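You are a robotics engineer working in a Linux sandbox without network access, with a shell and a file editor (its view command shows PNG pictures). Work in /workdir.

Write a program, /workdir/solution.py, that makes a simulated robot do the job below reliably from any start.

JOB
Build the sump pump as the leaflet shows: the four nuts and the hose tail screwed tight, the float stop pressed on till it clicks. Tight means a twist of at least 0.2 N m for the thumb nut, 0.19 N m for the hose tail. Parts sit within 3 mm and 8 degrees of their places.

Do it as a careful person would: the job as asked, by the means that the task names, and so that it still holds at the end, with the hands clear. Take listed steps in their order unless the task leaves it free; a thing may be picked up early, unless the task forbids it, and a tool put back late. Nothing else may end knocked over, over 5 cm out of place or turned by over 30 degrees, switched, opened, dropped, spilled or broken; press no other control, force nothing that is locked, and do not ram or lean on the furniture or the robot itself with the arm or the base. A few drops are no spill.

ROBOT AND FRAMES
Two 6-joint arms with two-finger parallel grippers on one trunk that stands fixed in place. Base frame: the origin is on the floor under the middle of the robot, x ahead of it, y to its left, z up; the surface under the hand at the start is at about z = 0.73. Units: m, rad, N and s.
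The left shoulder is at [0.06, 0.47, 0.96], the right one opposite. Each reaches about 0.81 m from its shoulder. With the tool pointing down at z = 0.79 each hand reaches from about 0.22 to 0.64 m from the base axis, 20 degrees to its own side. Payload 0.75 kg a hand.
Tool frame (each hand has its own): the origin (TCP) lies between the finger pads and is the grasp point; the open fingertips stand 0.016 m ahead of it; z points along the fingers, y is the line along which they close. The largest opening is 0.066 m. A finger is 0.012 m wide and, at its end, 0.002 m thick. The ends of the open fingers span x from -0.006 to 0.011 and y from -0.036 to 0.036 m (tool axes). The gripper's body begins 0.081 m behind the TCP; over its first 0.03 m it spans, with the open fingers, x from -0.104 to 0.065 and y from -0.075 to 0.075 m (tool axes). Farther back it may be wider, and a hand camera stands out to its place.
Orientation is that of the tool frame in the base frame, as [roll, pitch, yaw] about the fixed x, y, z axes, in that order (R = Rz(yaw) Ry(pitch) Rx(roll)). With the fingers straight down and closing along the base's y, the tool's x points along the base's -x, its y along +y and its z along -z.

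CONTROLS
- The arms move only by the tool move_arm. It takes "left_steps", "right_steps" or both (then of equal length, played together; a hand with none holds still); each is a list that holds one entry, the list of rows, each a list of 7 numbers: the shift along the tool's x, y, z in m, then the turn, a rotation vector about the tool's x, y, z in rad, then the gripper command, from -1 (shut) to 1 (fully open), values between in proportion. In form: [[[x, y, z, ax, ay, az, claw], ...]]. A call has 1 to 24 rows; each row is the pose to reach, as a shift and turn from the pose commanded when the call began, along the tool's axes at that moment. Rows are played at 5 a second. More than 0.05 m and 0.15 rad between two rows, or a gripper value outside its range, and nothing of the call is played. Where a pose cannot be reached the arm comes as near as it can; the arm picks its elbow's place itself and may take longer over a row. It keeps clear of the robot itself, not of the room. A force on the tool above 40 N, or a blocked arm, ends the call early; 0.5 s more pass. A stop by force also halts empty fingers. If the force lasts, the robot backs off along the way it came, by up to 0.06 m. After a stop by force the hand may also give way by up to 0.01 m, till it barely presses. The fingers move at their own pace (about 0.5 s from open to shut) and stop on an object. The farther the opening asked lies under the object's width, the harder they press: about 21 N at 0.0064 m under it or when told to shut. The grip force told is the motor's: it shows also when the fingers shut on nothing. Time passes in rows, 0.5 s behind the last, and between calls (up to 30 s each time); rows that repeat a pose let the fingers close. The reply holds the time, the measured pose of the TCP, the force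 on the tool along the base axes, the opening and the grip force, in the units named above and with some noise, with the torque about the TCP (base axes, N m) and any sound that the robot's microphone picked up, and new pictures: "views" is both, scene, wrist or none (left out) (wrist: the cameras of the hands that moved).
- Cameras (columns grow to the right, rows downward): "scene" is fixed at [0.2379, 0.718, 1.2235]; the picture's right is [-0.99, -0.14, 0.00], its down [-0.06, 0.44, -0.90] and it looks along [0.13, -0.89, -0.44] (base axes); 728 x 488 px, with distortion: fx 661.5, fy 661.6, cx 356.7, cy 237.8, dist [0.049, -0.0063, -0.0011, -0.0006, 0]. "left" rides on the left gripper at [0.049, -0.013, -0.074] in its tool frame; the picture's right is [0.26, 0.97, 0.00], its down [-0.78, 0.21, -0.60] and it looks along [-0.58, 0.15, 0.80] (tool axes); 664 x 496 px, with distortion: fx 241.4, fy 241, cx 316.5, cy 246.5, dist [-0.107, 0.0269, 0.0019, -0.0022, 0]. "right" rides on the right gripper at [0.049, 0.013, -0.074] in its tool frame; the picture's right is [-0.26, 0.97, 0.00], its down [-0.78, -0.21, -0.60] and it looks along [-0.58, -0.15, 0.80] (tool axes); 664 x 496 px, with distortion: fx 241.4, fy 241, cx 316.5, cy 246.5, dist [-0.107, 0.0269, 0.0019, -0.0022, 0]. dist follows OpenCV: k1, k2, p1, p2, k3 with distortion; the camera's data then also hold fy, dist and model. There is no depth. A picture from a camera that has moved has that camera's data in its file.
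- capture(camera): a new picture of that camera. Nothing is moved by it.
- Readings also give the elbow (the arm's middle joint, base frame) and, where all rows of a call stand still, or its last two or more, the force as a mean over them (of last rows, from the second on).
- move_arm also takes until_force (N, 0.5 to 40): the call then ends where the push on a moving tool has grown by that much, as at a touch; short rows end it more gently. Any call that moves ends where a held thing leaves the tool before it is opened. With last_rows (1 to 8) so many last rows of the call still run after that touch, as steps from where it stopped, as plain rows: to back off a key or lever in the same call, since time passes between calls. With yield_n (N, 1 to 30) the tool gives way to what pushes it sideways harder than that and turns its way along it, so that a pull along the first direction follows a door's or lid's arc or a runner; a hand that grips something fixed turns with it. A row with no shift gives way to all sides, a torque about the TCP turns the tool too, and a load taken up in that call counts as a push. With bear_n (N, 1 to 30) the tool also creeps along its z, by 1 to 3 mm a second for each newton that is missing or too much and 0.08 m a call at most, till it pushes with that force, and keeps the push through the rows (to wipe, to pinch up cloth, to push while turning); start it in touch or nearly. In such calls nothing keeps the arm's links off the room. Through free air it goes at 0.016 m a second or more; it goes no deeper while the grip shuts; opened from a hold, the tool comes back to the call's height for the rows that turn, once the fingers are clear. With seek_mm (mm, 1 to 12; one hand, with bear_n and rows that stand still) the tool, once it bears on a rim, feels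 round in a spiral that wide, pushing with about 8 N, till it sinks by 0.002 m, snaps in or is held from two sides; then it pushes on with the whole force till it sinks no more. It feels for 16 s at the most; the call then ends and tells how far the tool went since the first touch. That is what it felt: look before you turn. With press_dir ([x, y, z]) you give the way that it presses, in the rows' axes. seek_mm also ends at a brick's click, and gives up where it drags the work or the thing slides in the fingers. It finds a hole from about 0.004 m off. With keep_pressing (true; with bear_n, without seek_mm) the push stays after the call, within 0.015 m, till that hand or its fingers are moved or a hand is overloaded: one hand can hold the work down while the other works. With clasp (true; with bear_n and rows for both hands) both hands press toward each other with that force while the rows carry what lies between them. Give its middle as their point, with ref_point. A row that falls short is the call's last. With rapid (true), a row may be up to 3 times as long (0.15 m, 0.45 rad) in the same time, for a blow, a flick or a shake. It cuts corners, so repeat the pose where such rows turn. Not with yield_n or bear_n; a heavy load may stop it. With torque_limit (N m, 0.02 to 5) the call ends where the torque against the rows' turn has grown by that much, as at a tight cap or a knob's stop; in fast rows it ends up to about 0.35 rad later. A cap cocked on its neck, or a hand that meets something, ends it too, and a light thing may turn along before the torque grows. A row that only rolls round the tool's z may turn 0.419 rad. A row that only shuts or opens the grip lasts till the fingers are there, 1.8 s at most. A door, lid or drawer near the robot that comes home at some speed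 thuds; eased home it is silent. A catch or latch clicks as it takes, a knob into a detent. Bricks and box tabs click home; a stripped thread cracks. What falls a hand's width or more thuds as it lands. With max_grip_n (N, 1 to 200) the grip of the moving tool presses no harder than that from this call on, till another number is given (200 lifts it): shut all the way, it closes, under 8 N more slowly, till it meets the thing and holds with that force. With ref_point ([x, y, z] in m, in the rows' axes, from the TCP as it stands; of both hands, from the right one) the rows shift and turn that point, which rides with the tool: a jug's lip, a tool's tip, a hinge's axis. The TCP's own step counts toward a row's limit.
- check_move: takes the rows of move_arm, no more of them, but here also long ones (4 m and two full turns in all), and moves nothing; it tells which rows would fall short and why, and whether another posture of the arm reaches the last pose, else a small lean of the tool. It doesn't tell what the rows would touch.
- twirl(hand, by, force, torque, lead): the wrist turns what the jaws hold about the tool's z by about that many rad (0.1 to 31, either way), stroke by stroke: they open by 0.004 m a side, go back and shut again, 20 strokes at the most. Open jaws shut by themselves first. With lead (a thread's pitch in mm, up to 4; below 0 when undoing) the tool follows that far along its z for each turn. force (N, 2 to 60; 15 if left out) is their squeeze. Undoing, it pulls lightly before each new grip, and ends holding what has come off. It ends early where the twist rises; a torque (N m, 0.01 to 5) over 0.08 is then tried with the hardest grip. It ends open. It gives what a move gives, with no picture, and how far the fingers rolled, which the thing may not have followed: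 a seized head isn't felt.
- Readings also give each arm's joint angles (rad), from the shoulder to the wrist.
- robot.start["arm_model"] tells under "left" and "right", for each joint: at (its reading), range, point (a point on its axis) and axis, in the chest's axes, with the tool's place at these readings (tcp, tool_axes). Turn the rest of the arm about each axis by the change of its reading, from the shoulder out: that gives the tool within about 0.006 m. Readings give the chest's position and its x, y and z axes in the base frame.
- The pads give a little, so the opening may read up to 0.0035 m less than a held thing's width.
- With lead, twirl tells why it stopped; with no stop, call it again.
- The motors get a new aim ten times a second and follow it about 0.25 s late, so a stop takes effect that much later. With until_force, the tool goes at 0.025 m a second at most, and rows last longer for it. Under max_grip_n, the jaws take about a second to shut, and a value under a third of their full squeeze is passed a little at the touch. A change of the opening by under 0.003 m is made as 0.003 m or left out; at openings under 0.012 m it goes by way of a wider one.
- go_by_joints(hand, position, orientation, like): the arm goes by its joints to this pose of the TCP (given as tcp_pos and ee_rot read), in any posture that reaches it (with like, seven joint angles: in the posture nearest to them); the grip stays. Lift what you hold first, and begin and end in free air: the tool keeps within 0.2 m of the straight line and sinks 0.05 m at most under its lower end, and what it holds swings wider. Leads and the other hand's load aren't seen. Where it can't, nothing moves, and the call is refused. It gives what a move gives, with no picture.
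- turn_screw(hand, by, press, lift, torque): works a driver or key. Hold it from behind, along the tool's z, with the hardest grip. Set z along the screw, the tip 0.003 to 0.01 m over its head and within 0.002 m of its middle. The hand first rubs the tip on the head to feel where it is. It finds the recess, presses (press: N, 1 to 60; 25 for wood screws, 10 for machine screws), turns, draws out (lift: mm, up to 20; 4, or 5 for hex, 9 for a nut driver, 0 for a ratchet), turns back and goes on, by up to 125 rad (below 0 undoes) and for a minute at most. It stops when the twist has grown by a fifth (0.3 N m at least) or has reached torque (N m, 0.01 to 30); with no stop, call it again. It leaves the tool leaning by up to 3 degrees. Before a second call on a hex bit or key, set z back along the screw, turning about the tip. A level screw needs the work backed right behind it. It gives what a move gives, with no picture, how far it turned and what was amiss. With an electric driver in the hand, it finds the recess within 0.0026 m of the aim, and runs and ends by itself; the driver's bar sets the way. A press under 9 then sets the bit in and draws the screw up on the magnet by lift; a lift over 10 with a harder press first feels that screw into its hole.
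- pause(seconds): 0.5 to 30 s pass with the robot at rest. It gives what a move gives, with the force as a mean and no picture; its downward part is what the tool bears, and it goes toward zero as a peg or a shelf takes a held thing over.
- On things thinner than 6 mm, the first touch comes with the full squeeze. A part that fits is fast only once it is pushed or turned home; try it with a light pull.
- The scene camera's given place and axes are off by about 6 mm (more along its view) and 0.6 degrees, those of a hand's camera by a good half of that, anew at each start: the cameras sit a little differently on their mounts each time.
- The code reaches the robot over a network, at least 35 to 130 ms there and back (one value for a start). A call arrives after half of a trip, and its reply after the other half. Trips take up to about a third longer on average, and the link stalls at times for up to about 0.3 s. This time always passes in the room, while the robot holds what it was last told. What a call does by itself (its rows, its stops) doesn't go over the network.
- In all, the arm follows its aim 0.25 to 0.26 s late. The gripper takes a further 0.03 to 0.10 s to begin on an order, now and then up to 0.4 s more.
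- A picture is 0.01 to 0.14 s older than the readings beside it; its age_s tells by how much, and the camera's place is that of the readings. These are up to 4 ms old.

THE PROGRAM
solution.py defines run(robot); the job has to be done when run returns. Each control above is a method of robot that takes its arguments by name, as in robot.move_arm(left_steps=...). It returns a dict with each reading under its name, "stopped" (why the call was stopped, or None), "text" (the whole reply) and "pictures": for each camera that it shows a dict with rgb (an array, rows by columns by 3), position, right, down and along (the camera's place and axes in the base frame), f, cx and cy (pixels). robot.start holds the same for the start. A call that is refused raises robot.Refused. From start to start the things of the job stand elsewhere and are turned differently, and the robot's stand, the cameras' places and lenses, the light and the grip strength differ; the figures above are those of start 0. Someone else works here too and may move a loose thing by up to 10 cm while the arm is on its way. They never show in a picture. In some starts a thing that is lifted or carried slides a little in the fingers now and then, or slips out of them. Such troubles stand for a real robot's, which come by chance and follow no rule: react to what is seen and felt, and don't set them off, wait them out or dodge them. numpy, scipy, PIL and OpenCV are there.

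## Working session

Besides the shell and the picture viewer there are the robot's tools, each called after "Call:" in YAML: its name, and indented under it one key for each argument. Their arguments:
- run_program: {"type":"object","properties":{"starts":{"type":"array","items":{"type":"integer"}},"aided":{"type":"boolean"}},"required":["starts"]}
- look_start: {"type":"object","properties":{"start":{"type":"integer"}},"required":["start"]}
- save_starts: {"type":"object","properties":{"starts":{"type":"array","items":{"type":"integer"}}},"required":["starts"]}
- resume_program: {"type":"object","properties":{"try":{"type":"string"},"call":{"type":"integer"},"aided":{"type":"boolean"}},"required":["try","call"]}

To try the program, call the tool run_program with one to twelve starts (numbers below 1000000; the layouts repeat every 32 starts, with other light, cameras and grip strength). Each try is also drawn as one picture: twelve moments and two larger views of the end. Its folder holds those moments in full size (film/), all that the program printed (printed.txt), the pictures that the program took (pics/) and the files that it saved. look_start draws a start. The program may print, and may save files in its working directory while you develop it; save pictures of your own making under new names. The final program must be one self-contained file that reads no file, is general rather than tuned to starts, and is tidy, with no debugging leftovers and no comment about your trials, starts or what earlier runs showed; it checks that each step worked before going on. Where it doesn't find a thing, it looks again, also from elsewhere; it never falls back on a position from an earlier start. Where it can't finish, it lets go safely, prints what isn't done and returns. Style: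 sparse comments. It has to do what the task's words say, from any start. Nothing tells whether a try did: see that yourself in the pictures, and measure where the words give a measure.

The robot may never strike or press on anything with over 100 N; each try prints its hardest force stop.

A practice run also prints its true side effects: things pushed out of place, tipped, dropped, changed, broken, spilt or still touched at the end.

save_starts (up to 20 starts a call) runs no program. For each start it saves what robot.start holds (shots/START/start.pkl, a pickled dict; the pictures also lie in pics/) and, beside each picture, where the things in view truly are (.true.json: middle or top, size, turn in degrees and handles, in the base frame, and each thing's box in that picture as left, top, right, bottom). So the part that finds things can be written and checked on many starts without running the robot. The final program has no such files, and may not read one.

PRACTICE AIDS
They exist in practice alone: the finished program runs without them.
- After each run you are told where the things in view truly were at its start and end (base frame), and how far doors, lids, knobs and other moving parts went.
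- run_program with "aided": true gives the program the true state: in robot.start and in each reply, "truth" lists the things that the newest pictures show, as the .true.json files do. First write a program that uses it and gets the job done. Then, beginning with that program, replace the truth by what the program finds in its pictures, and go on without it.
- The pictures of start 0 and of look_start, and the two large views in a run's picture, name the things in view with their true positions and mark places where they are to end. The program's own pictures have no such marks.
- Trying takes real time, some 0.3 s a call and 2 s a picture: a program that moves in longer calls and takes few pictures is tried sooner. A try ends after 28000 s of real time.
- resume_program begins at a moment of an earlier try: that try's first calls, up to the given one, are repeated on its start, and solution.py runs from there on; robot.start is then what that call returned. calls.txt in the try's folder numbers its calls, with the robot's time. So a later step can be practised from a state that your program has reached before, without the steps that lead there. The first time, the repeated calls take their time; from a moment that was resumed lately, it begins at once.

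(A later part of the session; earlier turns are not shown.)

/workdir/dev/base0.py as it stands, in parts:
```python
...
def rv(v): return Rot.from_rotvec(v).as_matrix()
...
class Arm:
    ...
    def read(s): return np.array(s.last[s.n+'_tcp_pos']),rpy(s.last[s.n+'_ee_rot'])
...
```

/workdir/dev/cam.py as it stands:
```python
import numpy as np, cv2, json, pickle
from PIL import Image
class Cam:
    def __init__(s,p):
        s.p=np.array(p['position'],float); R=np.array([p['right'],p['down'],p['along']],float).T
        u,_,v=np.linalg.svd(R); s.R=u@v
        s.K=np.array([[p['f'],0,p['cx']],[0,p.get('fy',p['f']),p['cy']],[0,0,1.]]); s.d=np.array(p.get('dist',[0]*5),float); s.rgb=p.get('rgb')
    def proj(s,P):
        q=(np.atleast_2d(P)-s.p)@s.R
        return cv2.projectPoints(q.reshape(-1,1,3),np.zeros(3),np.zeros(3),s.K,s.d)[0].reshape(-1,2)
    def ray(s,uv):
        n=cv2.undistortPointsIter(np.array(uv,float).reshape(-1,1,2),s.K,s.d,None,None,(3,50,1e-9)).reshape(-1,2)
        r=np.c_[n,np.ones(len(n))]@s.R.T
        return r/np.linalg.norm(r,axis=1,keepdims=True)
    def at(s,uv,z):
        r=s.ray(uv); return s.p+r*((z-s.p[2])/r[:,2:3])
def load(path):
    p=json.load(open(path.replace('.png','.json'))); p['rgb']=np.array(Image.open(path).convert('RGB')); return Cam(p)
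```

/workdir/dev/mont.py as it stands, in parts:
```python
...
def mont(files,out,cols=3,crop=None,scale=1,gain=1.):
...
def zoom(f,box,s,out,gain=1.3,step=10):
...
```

View /workdir/pics/a.png

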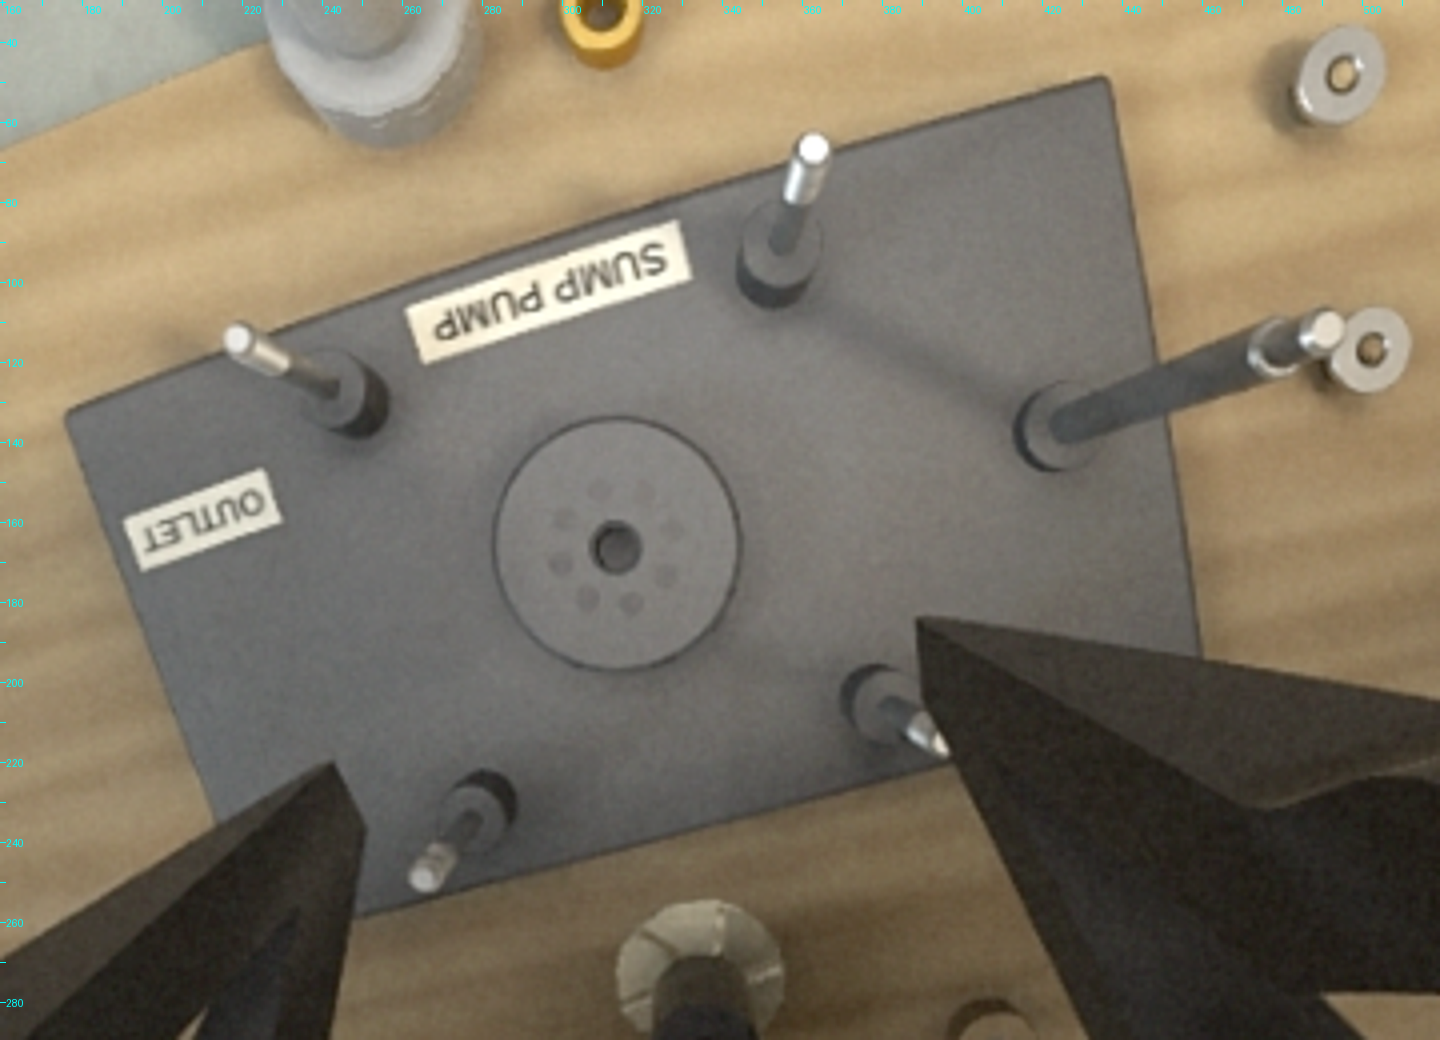

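View /workdir/pics/b.png

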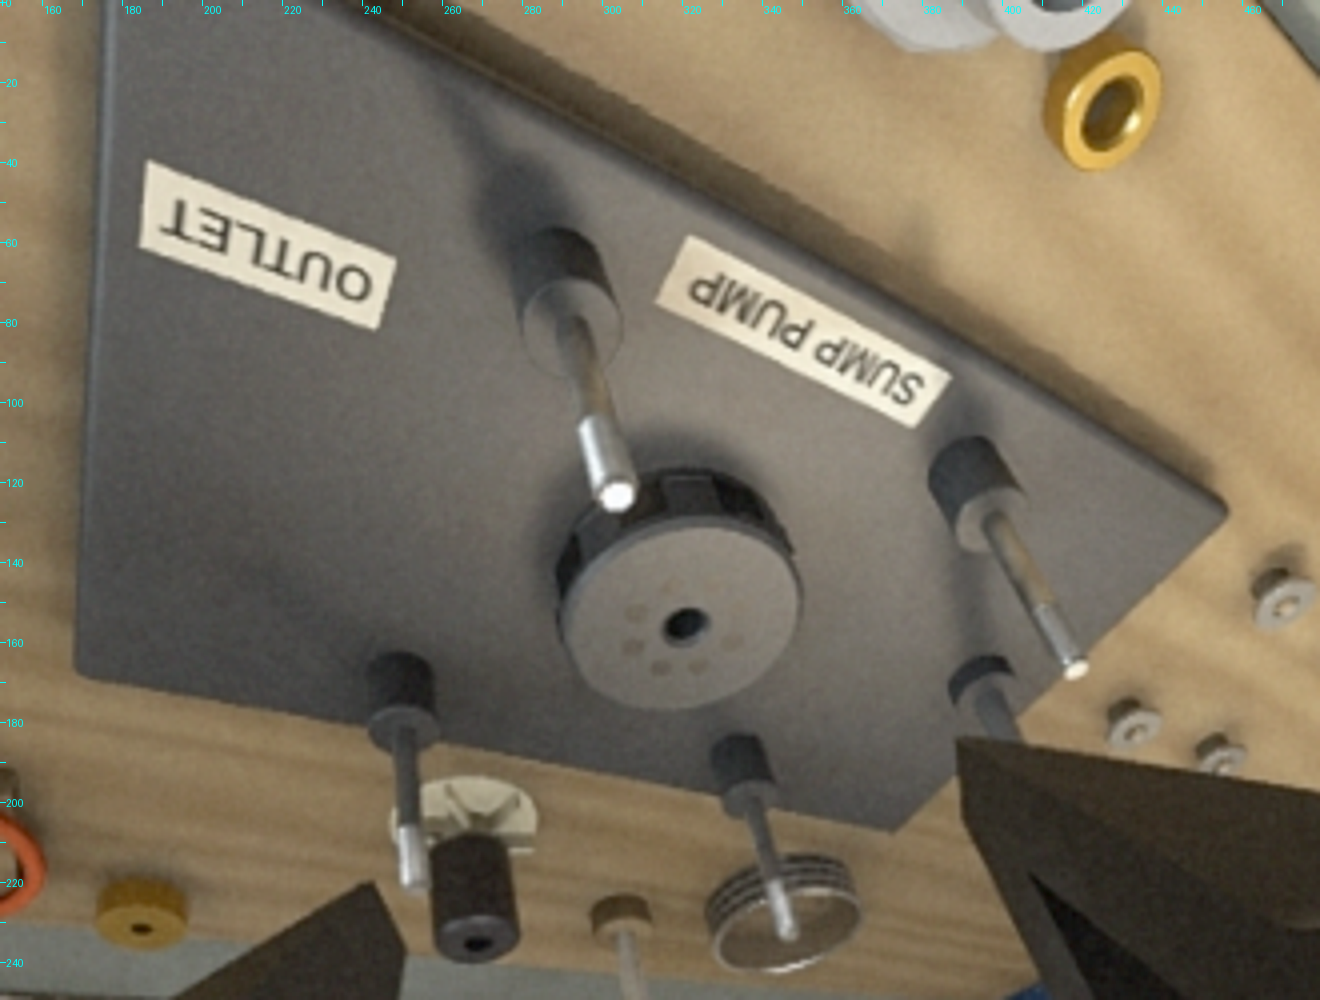

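View /workdir/pics/c.png

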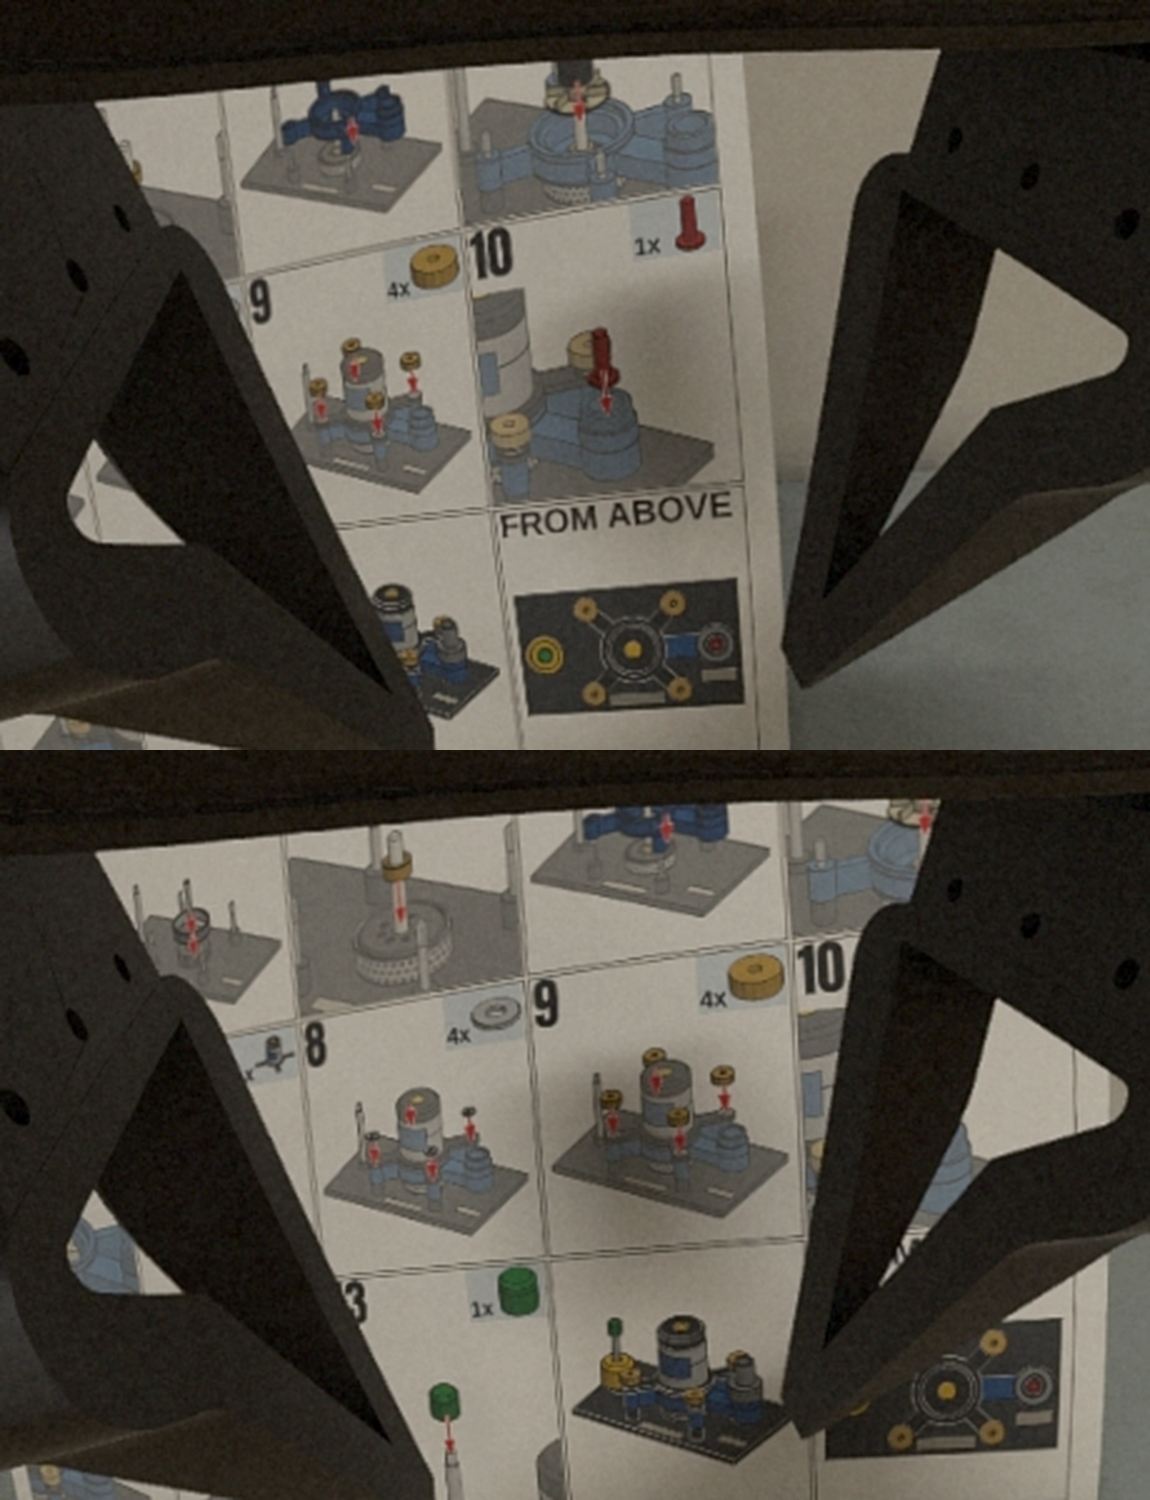

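```bash
cd /workdir; cat > /tmp/ba.py <<'E'
import sys; sys.path.insert(0,'/workdir/dev')
from cam import *
from base0 import rv,logr
from scipy.optimize import least_squares
np.set_printoptions(precision=2,suppress=True)
A=load('runs/007_start0/pics/003_right.png');B=load('runs/007_start0/pics/012_right.png')
a=dict(c1=(67,413),c2=(1110,75),s1=(404,308),s2=(679,220),s3=(692,278),s4=(425,364),o1=(123,520),o2=(265,467),o3=(283,521),o4=(142,571),b=(615,546),t1=(240,340),t2=(814,149),t3=(426,877))
b=dict(c3=(75,672),c4=(895,832),c2=(1228,512),s1=(688,234),s2=(952,374),s3=(917,428),s4=(654,300),o1=(148,159),o2=(398,259),o3=(378,329),o4=(139,246),b=(686,624),t1=(618,494),t2=(1077,668),t3=(414,882),t4=(788,934))
a={k:np.array(v)/4+[160,30]-.5 for k,v in a.items()};b={k:np.array(v)/4+[150,0]-.5 for k,v in b.items()}
def pts(g):
    sx,sy,sa,sb,ox,oy,oa,ob,bx,bz,t,tz=g
    return dict(c1=(120,-68,-1),c2=(-120,-68,-1),c3=(120,68,-1),c4=(-120,68,-1),s1=(sx+sa,sy-sb,0),s2=(sx-sa,sy-sb,0),s3=(sx-sa,sy+sb,0),s4=(sx+sa,sy+sb,0),o1=(ox+oa,oy-ob,0),o2=(ox-oa,oy-ob,0),o3=(ox-oa,oy+ob,0),o4=(ox+oa,oy+ob,0),b=(bx,0,bz),t1=(bx+t,-t,tz),t2=(bx-t,-t,tz),t3=(bx+t,t,tz),t4=(bx-t,t,tz))
R0=rv([0,0,np.radians(-89)]);p0=np.array([.427,-.157,.75])
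def res(x):
    P=pts(x[12:]);r=[]
    for c,o,y in((A,a,x[:6]),(B,b,x[6:12])):
        W=np.array([P[k] for k in o])*1e-3@(rv(y[3:])@R0).T+p0+y[:3]
        r.append((c.proj(W)-np.array(list(o.values()))).ravel())
    return np.concatenate(r)
s=least_squares(res,np.r_[np.zeros(12),0,-55,30,7,95,-35,20,7,0,17,47,65.])
print(s.x[12:],np.std(s.fun));print(s.x[:3]*1e3,np.degrees(s.x[3:6]),s.x[6:9]*1e3,np.degrees(s.x[9:12]));print(s.fun)
y=s.x[:6];R=rv(y[3:])@R0;p=p0+y[:3]
A.p=R.T@(A.p-p);A.R=R.T@A.R
print('rod base',A.at(np.array([[1055,425]])/4+[160,30]-.5,0.003)*1e3)
for z in(.09,.095,.1):print('rod tip',A.at(np.array([[1324,330]])/4+[160,30]-.5,z)*1e3)
E
python3 /tmp/ba.py; python3 - <<'E'
import os
for gl in ('osmesa','egl'):
    r=os.system(f'MUJOCO_GL={gl} python3 -c "import mujoco; m=mujoco.MjModel.from_xml_string(\'<mujoco/>\'); r=mujoco.Renderer(m,100,100); print(mujoco.__version__,\'ok\')" 2>&1 | tail -1')
E
```

```text
[  4.76 -56.86  30.7    6.04  95.93 -34.29  18.46   6.17   4.34  17.23
  47.82  60.52] 0.4006521684674638
[ 12.43  -1.48 -14.33] [-1.8  -4.58  0.06] [9.51 9.77 2.39] [-1.67 -3.74  1.73]
[-0.7  -0.43 -0.64 -0.4   0.5   0.1  -0.21  0.04  0.31 -0.04 -0.52 -0.09
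  0.48 -0.21  0.12  0.44  0.14  0.22  0.45 -0.17  0.66  0.37 -0.09 -0.25
  0.15  0.18 -0.57  0.18  0.83  0.44 -1.06 -0.14  0.68  0.59  0.03 -0.39
  0.27  0.5  -0.6  -0.19  0.16  0.06 -0.39 -0.19  0.04 -0.12 -0.07  0.18
  0.08 -0.34  0.07  0.06 -0.15 -0.23 -0.55 -0.1   0.46  0.81  0.24 -0.65]
rod base [[-93.74  -1.23   3.  ]]
rod tip [[-97.12  -0.58  90.  ]]
rod tip [[-93.78  -0.23  95.  ]]
rod tip [[-90.44   0.13 100.  ]]
AttributeError: 'NoneType' object has no attribute 'glGetError'
AttributeError: 'NoneType' object has no attribute 'eglQueryString'
```

```bash
cd /workdir; mkdir -p src; cat > src/a_geom.py <<'E'
import itertools

import cv2
import numpy as np
from scipy import ndimage
from scipy.spatial.transform import Rotation

MM = 0.001
DEG = np.pi / 180
X, Y, Z = np.eye(3)


# ---------------------------------------------------------------- geometry

def unit(v):
    v = np.asarray(v, float)
    return v / np.maximum(np.linalg.norm(v, axis=-1, keepdims=True), 1e-12)


def norm(v):
    return float(np.linalg.norm(v))


def rot(v):
    return cv2.Rodrigues(np.asarray(v, float).reshape(3))[0]


def rotvec(R):
    return Rotation.from_matrix(R).as_rotvec()


def pose(R=np.eye(3), p=(0, 0, 0)):
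    T = np.eye(4)
    T[:3, :3], T[:3, 3] = R, p
    return T


def inv(T):
    return pose(T[:3, :3].T, -T[:3, :3].T @ T[:3, 3])


def apply(T, P):
    return np.asarray(P) @ T[:3, :3].T + T[:3, 3]


def shift(v):
    return pose(p=v)


def turn(v, about=(0, 0, 0)):
    R = rot(v)
    return pose(R, about - R @ about)


def step(x):
    return pose(rot(x[3:]), x[:3])


def gap(A, B):
    """The step, in A's axes, that leads from pose A to pose B."""
    D = inv(A) @ B
    return np.r_[D[:3, 3], rotvec(D[:3, :3])]


def swing(a, b):
    """The shortest rotation vector that takes direction a to direction b."""
    c = np.cross(a, b)
    if norm(c) < 1e-9 and np.dot(a, b) < 0:
        return np.pi * unit(np.cross(a, [0.6, 0.48, 0.64]))
    return unit(c) * np.arctan2(norm(c), np.dot(a, b))


def angle(a, b):
    return norm(swing(a, b))


def wrap(a):
    return (a + np.pi) % (2 * np.pi) - np.pi


def heading(v):
    return np.arctan2(v[1], v[0])
E
cat > src/c_vision.py <<'E'


# ---------------------------------------------------------------- pictures

class View:
    """A picture, the pose of its camera and a mask of the pixels that nothing of the hand covers."""

    def __init__(self, pic, T=None):
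        self.rgb = np.asarray(pic['rgb'])
        self.f = np.array([pic['f'], pic.get('fy', pic['f'])])
        self.c = np.array([pic['cx'], pic['cy']])
        self.dist = np.array(pic.get('dist', [0.0] * 5), float)
        u, _, v = np.linalg.svd(np.array([pic['right'], pic['down'], pic['along']], float).T)
        self.T = pose(u @ v, pic['position']) if T is None else T
        self.size = np.array(self.rgb.shape[1::-1])
        self.free = np.ones(self.rgb.shape[:2], np.uint8)
        self.tone = np.log(cv2.GaussianBlur(self.rgb.astype(np.float32), (0, 0), 0.6) + 45)

    def lens(self, Q):
        z = np.maximum(Q[..., 2], 1e-4)
        x, y = np.clip(Q[..., 0] / z, -4, 4), np.clip(Q[..., 1] / z, -4, 4)
        k1, k2, p1, p2 = self.dist[:4]
        r2 = x * x + y * y
        s = 1 + r2 * (k1 + k2 * r2)
        return np.stack([x * s + 2 * p1 * x * y + p2 * (r2 + 2 * x * x),
                         y * s + 2 * p2 * x * y + p1 * (r2 + 2 * y * y)], -1) * self.f + self.c

    def project(self, P):
        return self.lens(apply(inv(self.T), P))

    def rays(self, uv):
        K = np.array([[self.f[0], 0, self.c[0]], [0, self.f[1], self.c[1]], [0, 0, 1]])
        n = cv2.undistortPointsIter(np.asarray(uv, float).reshape(-1, 1, 2), K, self.dist, None, None, (3, 30, 1e-6))
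        return unit(np.c_[n[:, 0], np.ones(len(n))]) @ self.T[:3, :3].T

    def at_height(self, uv, z):
        r, eye = self.rays(uv), self.T[:3, 3]
        return eye + r * (z - eye[2]) / np.minimum(r[:, 2:], -1e-3)

    def shows(self, uv, margin=3):
        inside = ((uv >= margin) & (uv < self.size - 1 - margin)).all(-1)
        k = np.where(inside[..., None], uv + 0.5, 0).astype(int)
        return inside & (self.free[k[..., 1], k[..., 0]] > 0)


def sample(img, uv):
    flat = np.asarray(uv, np.float32).reshape(-1, 2)
    n = len(flat)
    grid = np.resize(flat, (n // 512 + 1, 512, 2))
    out = cv2.remap(img, grid, None, cv2.INTER_LINEAR, borderMode=cv2.BORDER_REPLICATE)
    return out.reshape(-1, *img.shape[2:])[:n].reshape(*np.shape(uv)[:-1], *img.shape[2:])


class Edges:
    """The visible edge points of a shape at a pose, with the picture's edge strength across each of them."""

    def __init__(self, view, shape, T, reach, others=()):
        C = inv(view.T) @ T
        eye = inv(C)[:3, 3]
        P, tangent, weight, curve = shape.outline(eye, 3.0 * norm(eye - shape.middle) / view.f[0])
        Q = apply(C, P)
        uv = view.lens(Q)
        ok = view.shows(uv) & (Q[:, 2] > 0.01)
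        self.total = weight.sum()
        ok[ok] = ~shape.hides(eye, P[ok])
        for other, To in others:
            O = inv(To) @ T
            ok[ok] = ~other.hides(apply(O, eye), apply(O, P[ok]))
        self.index = np.flatnonzero(ok)
        self.P, self.weight, self.curve, self.uv, Q = P[ok], weight[ok], curve[ok], uv[ok], Q[ok]
        slope = np.stack([view.lens(Q + 1e-5 * a) - self.uv for a in C[:3, :3].T], -1) / 1e-5
        along = unit(np.einsum('nij,nj->ni', slope, tangent[ok]))
        self.normal = along[:, ::-1] * [1, -1]
        g = np.einsum('ni,nij->nj', self.normal, slope)
        self.J = np.c_[g, np.cross(self.P, g)]
        self.d = np.arange(-reach, reach + 0.1, 0.5)
        across = np.r_[self.d[0] - [1, 0.5], self.d, self.d[-1] + [0.5, 1]]
        grid = (self.uv[:, None, None] + across[:, None, None] * self.normal[:, None, None]
                + np.array([-2.0, -1, 0, 1, 2])[:, None] * along[:, None, None])
        tone = sample(view.tone, grid).mean(2)
        change = (tone[:, 4:] - tone[:, :-4] + 2 * (tone[:, 3:-1] - tone[:, 1:-3])) / 4
        grey = change.mean(-1)
        self.strength = np.sqrt(grey ** 2 + 4 * ((change - grey[..., None]) ** 2).mean(-1))
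        self.strength *= view.shows(grid[:, 2:-2, 2], 1)
        S = self.strength
        lo, mid, hi = S[:, :-2], S[:, 1:-1], S[:, 2:]
        self.peak = np.where((mid > lo) & (mid >= hi) & (lo > 0) & (hi > 0), mid ** 2 / (mid ** 2 + 0.03 ** 2), 0)
        self.peak *= np.sqrt(mid / (ndimage.maximum_filter1d(S, 13, axis=1)[:, 1:-1] + 1e-9))
        self.where = self.d[1:-1] + 0.25 * (hi - lo) / np.maximum(2 * mid - lo - hi, 1e-9) * (self.peak > 0)

    def match(self, expected, spread):
        """Where each point's edge probably lies, and how sure that is."""
        p = self.peak * np.exp(-0.5 * ((self.where - expected[:, None]) / spread) ** 2)
        s = p.sum(1)
        return (p * self.where).sum(1) / (s + 1e-9), s / (s + 0.15)

    def support(self, tolerance=0.8):
        if not len(self.P):
            return np.zeros(0)
        return (self.peak * np.exp(-0.5 * (self.where / tolerance) ** 2)).max(1)


class Fit:
    """A pose found in pictures: score is the mean support of its edges, count their number, cov its covariance."""

    def __init__(self, T, score, count, cov):
        self.T, self.score, self.count, self.cov = T, score, count, cov
        self.p, self.axis = T[:3, 3], T[:3, 2]


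def fit(views, shape, T, sigma, spreads=(4, 2, 1), prior=None, others=()):
    """Lay a shape on the pictures' edges. sigma: how far each of its six freedoms may stray from the prior."""
    prior = T if prior is None else prior
    sigma = np.asarray(sigma, float)
    info = np.diag(sigma ** -2.0) if sigma.ndim == 1 else np.linalg.inv(sigma)
    H = info
    for spread in spreads:
        edges = [e for e in (Edges(v, shape, T, int(2.5 * spread + 2), others) for v in views) if len(e.P)]
        if not edges:
            break
        x, off = np.zeros(6), gap(prior, T)
        for s in spread * np.array([1, 1, 0.85, 0.7, 0.6]):
            H, b = info.copy(), -info @ off
            for e in edges:
                d, sure = e.match(e.J @ x, s)
                w = e.weight * sure / (1 + s * s)
                H += e.J.T @ (e.J * w[:, None])
                b += e.J.T @ (w * d)
            x = np.linalg.solve(H, b)
        T = T @ step(x)
    edges = [Edges(v, shape, T, 4, others) for v in views]
    count = sum(e.weight.sum() for e in edges)
    return Fit(T, sum(e.weight @ e.support() for e in edges) / (count + 4), count, np.linalg.inv(H))
E
cat > src/b_shape.py <<'E'


# ---------------------------------------------------------------- shapes

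class Shape:
    """A body made of upright tubes and blocks, with the edges that a camera can see of it. Built in mm."""

    def __init__(self):
        self.rings, self.walls, self.lines, self.tubes, self.blocks = [], [], [], [], []
        self.middle = np.zeros(3)
        self.cache = {}

    def ring(self, r, z, at=(0, 0), w=1.0):
        self.rings.append((*at, z, r, w))
        return self

    def wall(self, r, z0, z1, at=(0, 0), w=1.0, r1=None):
        self.walls.append((*at, z0, r, z1, r if r1 is None else r1, w))
        return self

    def tube(self, r, z0, z1, bore=0.0, at=(0, 0)):
        self.tubes.append((*at, z0, z1, bore, r))
        return self

    def drum(self, r, z0, z1, bore=0.0, at=(0, 0), w=1.0, ends=(1, 1)):
        self.tube(r, z0, z1, bore, at).wall(r, z0, z1, at, w)
        for z, end in zip((z0, z1), ends):
            if end:
                self.ring(r, z, at, w * end)
                if bore:
                    self.ring(bore, z, at, w * end)
        return self

    def line(self, a, b, w=1.0):
        self.lines.append((*a, *b, w))
        return self

    def frame(self, at, half, z, w=1.0):
        c = [(at[0] + i * half[0], at[1] + j * half[1], z) for i, j in ((1, 1), (-1, 1), (-1, -1), (1, -1))]
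        for k in range(4):
            self.line(c[k - 1], c[k], w)
        return self

    def block(self, at, half, z0, z1, yaw=0.0):
        self.blocks.append((*at, z0, z1, *half, yaw))
        return self

    def add(self, other, at=(0, 0, 0), w=1.0):
        x, y, z = at
        self.rings += [(np.add(e, (x, y, z, 0, 0)) * (1, 1, 1, 1, w)) for e in other.rings if w]
        self.walls += [(np.add(e, (x, y, z, 0, z, 0, 0)) * (1, 1, 1, 1, 1, 1, w)) for e in other.walls if w]
        self.lines += [(np.add(e, (x, y, z, x, y, z, 0)) * (1, 1, 1, 1, 1, 1, w)) for e in other.lines if w]
        self.tubes += [np.add(e, (x, y, z, z, 0, 0)) for e in other.tubes]
        self.blocks += [np.add(e, (x, y, z, z, 0, 0, 0)) for e in other.blocks]
        return self

    def points(self, spacing):
        """Points along all edges; those of a wall lie on its axis, with its radius beside them."""
        P, tangent, radius, weight, curve = [], [], [], [], []

        def put(p, t, r, w):
            P.append(p)
            tangent.append(np.broadcast_to(t, p.shape))
            radius.append(np.broadcast_to(r, len(p)))
            weight.append(np.full(len(p), w))
            curve.append(np.full(len(p), len(curve)))

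        def spread(length):
            n = max(1, int(length / spacing + 0.37))
            return (np.arange(n) + 0.5) / n

        for x, y, z, r, w in self.rings:
            a = 2 * np.pi * spread(max(2 * np.pi * r, 8 * spacing))
            c, s = np.cos(a), np.sin(a)
            put(np.c_[x + r * c, y + r * s, z + 0 * a], np.c_[-s, c, 0 * a], 0, w)
        for x, y, z0, r0, z1, r1, w in self.walls:
            u = spread(abs(z1 - z0) * 0.7)
            for side in (1, -1):
                put(np.c_[x + 0 * u, y + 0 * u, z0 + u * (z1 - z0)], (side * (r1 - r0), 0, z1 - z0),
                    side * (r0 + u * (r1 - r0)), w)
        for *ends, w in self.lines:
            a, b = np.array(ends[:3]), np.array(ends[3:])
            put(a + spread(norm(b - a))[:, None] * (b - a), b - a, 0, w)
        P, tangent, radius, weight, curve = map(np.concatenate, (P, tangent, radius, weight, curve))
        return P * MM, unit(tangent), radius * MM, weight, curve

    def outline(self, eye, spacing):
        level = int(np.clip(round(2 * np.log2(spacing / MM)), -1, 5))
        if level not in self.cache:
            self.cache[level] = self.points(2 ** (level / 2))
        P, tangent, radius, weight, curve = self.cache[level]
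        P, tangent, weight = P.copy(), tangent.copy(), weight.copy()
        k = radius != 0
        to_eye, r, t = eye - P[k], radius[k], tangent[k]
        flat = np.hypot(to_eye[:, 0], to_eye[:, 1]) + 1e-9
        flare = np.sign(r) * t[:, 0] / t[:, 2]
        c = (abs(r) + flare * to_eye[:, 2]) / flat
        a = heading(to_eye.T) + np.sign(r) * np.arccos(np.clip(c, -1, 1))
        out = np.c_[np.cos(a), np.sin(a), 0 * a]
        P[k] += out * abs(r)[:, None]
        tangent[k] = out * flare[:, None] + Z
        weight[k] *= (abs(c) < 0.97) * np.minimum(1, 1.4 * flat / np.linalg.norm(to_eye, axis=1))
        return P, tangent, weight, curve

    def hides(self, eye, P, slack=0.25):
        """Which of the points the body hides from the eye."""
        P = P / MM
        D = eye / MM - P
        D[abs(D) < 1e-6] = 1e-6
        hidden = np.zeros(len(P), bool)
        (px, py, pz), (dx, dy, dz) = P.T[:, :, None], D.T[:, :, None]

        def slab(p, d, lo, hi, t0=0.0, t1=1.0):
            a, b = (lo + slack - p) / d, (hi - slack - p) / d
            return np.maximum(np.minimum(a, b), t0), np.minimum(np.maximum(a, b), t1)

        if self.tubes:
            x, y, z0, z1, bore, r = np.array(self.tubes).T
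            t0, t1 = slab(pz, dz, z0, z1)
            a, b, c = dx * dx + dy * dy, (px - x) * dx + (py - y) * dy, (px - x) ** 2 + (py - y) ** 2
            t = np.minimum(np.maximum(-b / a, t0), t1)
            far = np.maximum((a * t0 + 2 * b) * t0, (a * t1 + 2 * b) * t1) + c
            hidden |= ((t0 < t1) & ((a * t + 2 * b) * t + c < (r - slack) ** 2) & (far > (bore + slack) ** 2)).any(1)
        if self.blocks:
            x, y, z0, z1, ha, hb, yaw = np.array(self.blocks).T
            c, s = np.cos(yaw), np.sin(yaw)
            t0, t1 = slab(pz, dz, z0, z1)
            t0, t1 = slab((px - x) * c + (py - y) * s, dx * c + dy * s + 1e-9, -ha, ha, t0, t1)
            t0, t1 = slab((py - y) * c - (px - x) * s, dy * c - dx * s + 1e-9, -hb, hb, t0, t1)
            hidden |= (t0 < t1).any(1)
        return hidden
E
cat > dev/lib.py <<'E'
import glob,json,pickle,sys,os,time
from PIL import Image,ImageDraw
for _f in sorted(glob.glob('/workdir/src/*.py')): exec(compile(open(_f).read(),_f,'exec'))
sys.path.insert(0,'/workdir/dev')
from mont import mont,zoom
np.set_printoptions(precision=2,suppress=True,linewidth=200)
def loadpic(path):
    p=json.load(open(path.replace('.png','.json'))); p['rgb']=np.array(Image.open(path).convert('RGB')); return p
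def load(path): 
    v=View(loadpic(path)); v.path=path; return v
def overlay(view,items,box=None,s=3,gain=1.3,pad=12,others=()):
    E=[Edges(view,sh,T,4,others) for sh,T in items]
    if box is None:
        uv=np.concatenate([e.uv for e in E]+[view.project(items[0][1][:3,3])[None]]); box=(*np.maximum(uv.min(0)-pad,0).astype(int),*np.minimum(uv.max(0)+pad,view.size).astype(int))
    box=tuple(int(b) for b in box)
    if s is None or s>20: s=max(1,int((s or 400)/max(box[2]-box[0],box[3]-box[1])))
    im=zoom(view.rgb,box,s,None,gain,step=1000); d=ImageDraw.Draw(im)
    for e in E:
        for (u,v),q,w in zip((e.uv+.5-box[:2])*s,e.support(),e.weight):
            if w>0.05: d.rectangle([u-.5,v-.5,u+.5,v+.5],fill=(0,255,0) if q>.4 else (255,0,255))
    return np.array(im)
def refine(make,g,obs,free,sigma,iters=8,spreads=None,gs=2.,verbose=True):
    """obs: list of [view,T]; g dict of geometry"""
    g0=dict(g); g=dict(g)
    for it in range(iters):
        s=(spreads or [2,1.5,1.2,1,1,.8,.8,.8,.8,.8,.8,.8])[it]
        sh=make(**g); var=[make(**{**g,k:g[k]+1e-4}) for k in free]
        n=len(free)+6*len(obs); H=np.zeros((n,n)); b=np.zeros(n); sc=[]
        for i,(v,T) in enumerate(obs):
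            e=Edges(v,sh,T,int(2.5*s+2)); C=inv(v.T)@T; eye=inv(C)[:3,3]; sp=3.0*norm(eye-sh.middle)/v.f[0]
            J=np.zeros((len(e.P),n))
            for j,u in enumerate(var):
                P=u.outline(eye,sp)[0]
                if len(P)==len(sh.outline(eye,sp)[0]): J[:,j]=((P[e.index]-e.P)*e.J[:,:3]).sum(1)/1e-4
            o=len(free)+6*i; J[:,o:o+6]=e.J
            d,sure=e.match(np.zeros(len(e.P)),s); w=e.weight*sure
            H+=J.T@(J*w[:,None]); b+=J.T@(w*d); H[o:o+6,o:o+6]+=np.diag(np.asarray(sigma)**-2.); sc.append(e.weight@e.support()/e.weight.sum())
        for j,k in enumerate(free): H[j,j]+=gs**-2; b[j]-=(g[k]-g0[k])*gs**-2
        x=np.linalg.solve(H,b)
        for j,k in enumerate(free): g[k]+=x[j]
        for i,o in enumerate(obs): o[1]=o[1]@step(x[len(free)+6*i:][:6])
    if verbose:
        sd=np.sqrt(np.diag(np.linalg.inv(H))); print(', '.join(f'{k}={g[k]:.2f}({sd[j]:.2f})' for j,k in enumerate(free))); print('scores',np.array(sc))
    return g
def dark_fingers(v):
    m=np.ones(v.rgb.shape[:2],np.uint8)
    poly=[[(0,345),(241,217),(255,236),(225,430),(200,496),(0,496)],[(386,180),(664,204),(664,496),(500,496),(495,420),(387,208)],[(0,470),(664,455),(664,496),(0,496)]]
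    if 'left' in v.path: poly=[[(0,215),(241,187),(240,218),(135,450),(130,496),(0,496)],[(391,240),(401,226),(664,352),(664,496),(440,496),(420,430)],[(0,455),(664,470),(664,496),(0,496)]]
    for p in poly: cv2.fillPoly(m,[np.array(p)],0)
    v.free=cv2.erode(m,np.ones((7,7),np.uint8)); return v
E
cat > dev/foot_geo.py <<'E'
exec(open('/workdir/dev/lib.py').read())
def foot(px=-4.4,pa=119.3,pb=67.3,pz=-0.7,sx=0.4,sy=-56.8,sa=30.7,sb=6,ox=91.5,oy=-34.3,oa=18.5,ob=6.1,lz=0.1,bz=17.2,br=25.,hr=4.5,t=47.5,cr=8.,cz=18.,sr=2.7,tr=3.,tz0=45.,tz1=59.,tz=60.5,tt=2.2,rx=-98.,rcr=9.,rcz=6.,rr=4.5,rz=80.,rr2=3.,rz2=95.,rt=2.5):
    s=Shape().block((px,0),(pa,pb),-10,pz).frame((px,0),(pa,pb),pz,.5).frame((sx,sy),(sa,sb),lz).frame((ox,oy),(oa,ob),lz)
    s.tube(br,0,bz,hr).ring(br,bz).ring(hr,bz)
    for i,j in itertools.product((1,-1),(1,-1)):
        at=(i*t,j*t); s.drum(cr,0,cz,at=at).drum(sr,cz,tz0,at=at,ends=(0,0)).drum(tr,tz0,tz1,at=at,ends=(1,0)).ring(tt,tz,at)
    at=(rx,0); s.drum(rcr,0,rcz,at=at).drum(rr,rcz,rz,at=at,ends=(0,1)).drum(rr2,rz,rz2-1,at=at,ends=(0,0)).ring(rt,rz2,at)
    return s
import inspect
def defaults(f): return {k:float(p.default) for k,p in inspect.signature(f).parameters.items()}
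if __name__=='__main__':
    f=sorted(glob.glob('runs/007_start0/pics/0*t.png'))[2:13]
    T0=pose(rot(Z*-89*DEG),[.427,-.157,.752])@shift([.0044,0,0])
    obs=[]; sh=foot()
    for a in f:
        v=dark_fingers(load(a)); best=None; t=time.time()
        for e in ([-1.8,-4.3,0],[-1.8,-2.5,1.5],[0,-4,0]):
          for d in ([0,0,0],[0,0,-.008],[.005,0,-.005],[0,.005,-.005]):
            T=shift(d)@turn(np.array(e)*DEG,v.T[:3,3])@T0
            r=fit([v],sh,T,[.02]*3+[.1]*3,(10,7,4,2,1))
            if best is None or r.score>best.score: best=r
        print(a[-13:],round(best.score,2),best.count,np.degrees(rotvec(best.T[:3,:3]@T0[:3,:3].T)),time.time()-t); obs.append([v,best.T])
    g=defaults(foot)
    g=refine(foot,g,obs,[k for k in g if k not in('pa','lz')],[.02]*3+[.1]*3,12)
    pickle.dump((g,[(v.path,T) for v,T in obs]),open('dev/foot_g.pkl','wb'))
    mont([overlay(v,[(foot(**g),T)],(130,0,510,290),2) for v,T in obs[1:10:2]+obs[6:7]],'pics/a.png',2)
E
python3 dev/foot_geo.py
```

```text
002_right.png 0.71 522.632034977968 [-1.47 -5.14  0.79] 0.8994576930999756
003_right.png 0.71 498.49544911561145 [-1.8  -4.64  0.16] 0.8305156230926514
005_right.png 0.69 474.57920067526294 [-1.41 -4.97  1.23] 0.8366773128509521
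006_right.png 0.68 515.5789051567084 [-1.3  -4.93  1.25] 0.8147149085998535
007_right.png 0.67 514.175963239631 [-1.48 -4.82  1.22] 0.8491866588592529
009_right.png 0.64 525.584609692231 [-1.15 -5.18  1.2 ] 0.8891758918762207
010_right.png 0.65 537.2669621701009 [-3.78 -3.46  0.45] 0.8436009883880615
012_right.png 0.71 549.8410350686254 [-1.7  -3.86  1.75] 0.904695987701416
013_right.png 0.69 552.5366870690309 [ 0.02 -3.75  2.88] 0.8903636932373047
014_right.png 0.69 495.7823947423567 [-1.21 -5.11  1.26] 0.8360693454742432
016_right.png 0.72 414.69422970624566 [-0.97 -4.79  1.17] 0.7080638408660889
px=-4.91(0.09), pb=67.40(0.05), pz=-1.00(0.16), sx=-0.01(0.10), sy=-56.07(0.06), sa=30.26(0.10), sb=6.23(0.04), ox=90.05(0.13), oy=-34.03(0.07), oa=18.24(0.10), ob=6.24(0.06), bz=17.27(0.15), br=24.59(0.04), hr=4.39(0.09), t=47.11(0.04), cr=7.72(0.03), cz=17.16(0.15), sr=2.62(0.05), tr=2.74(0.05), tz0=45.69(0.21), tz1=59.00(2.00), tz=60.72(0.16), tt=2.00(0.04), rx=-98.25(0.12), rcr=8.89(0.07), rcz=7.09(0.27), rr=3.99(0.05), rz=81.84(0.26), rr2=2.84(0.14), rz2=91.71(0.22), rt=2.67(0.10)
scores [0.77 0.82 0.77 0.79 0.77 0.75 0.74 0.75 0.77 0.79 0.81]
```

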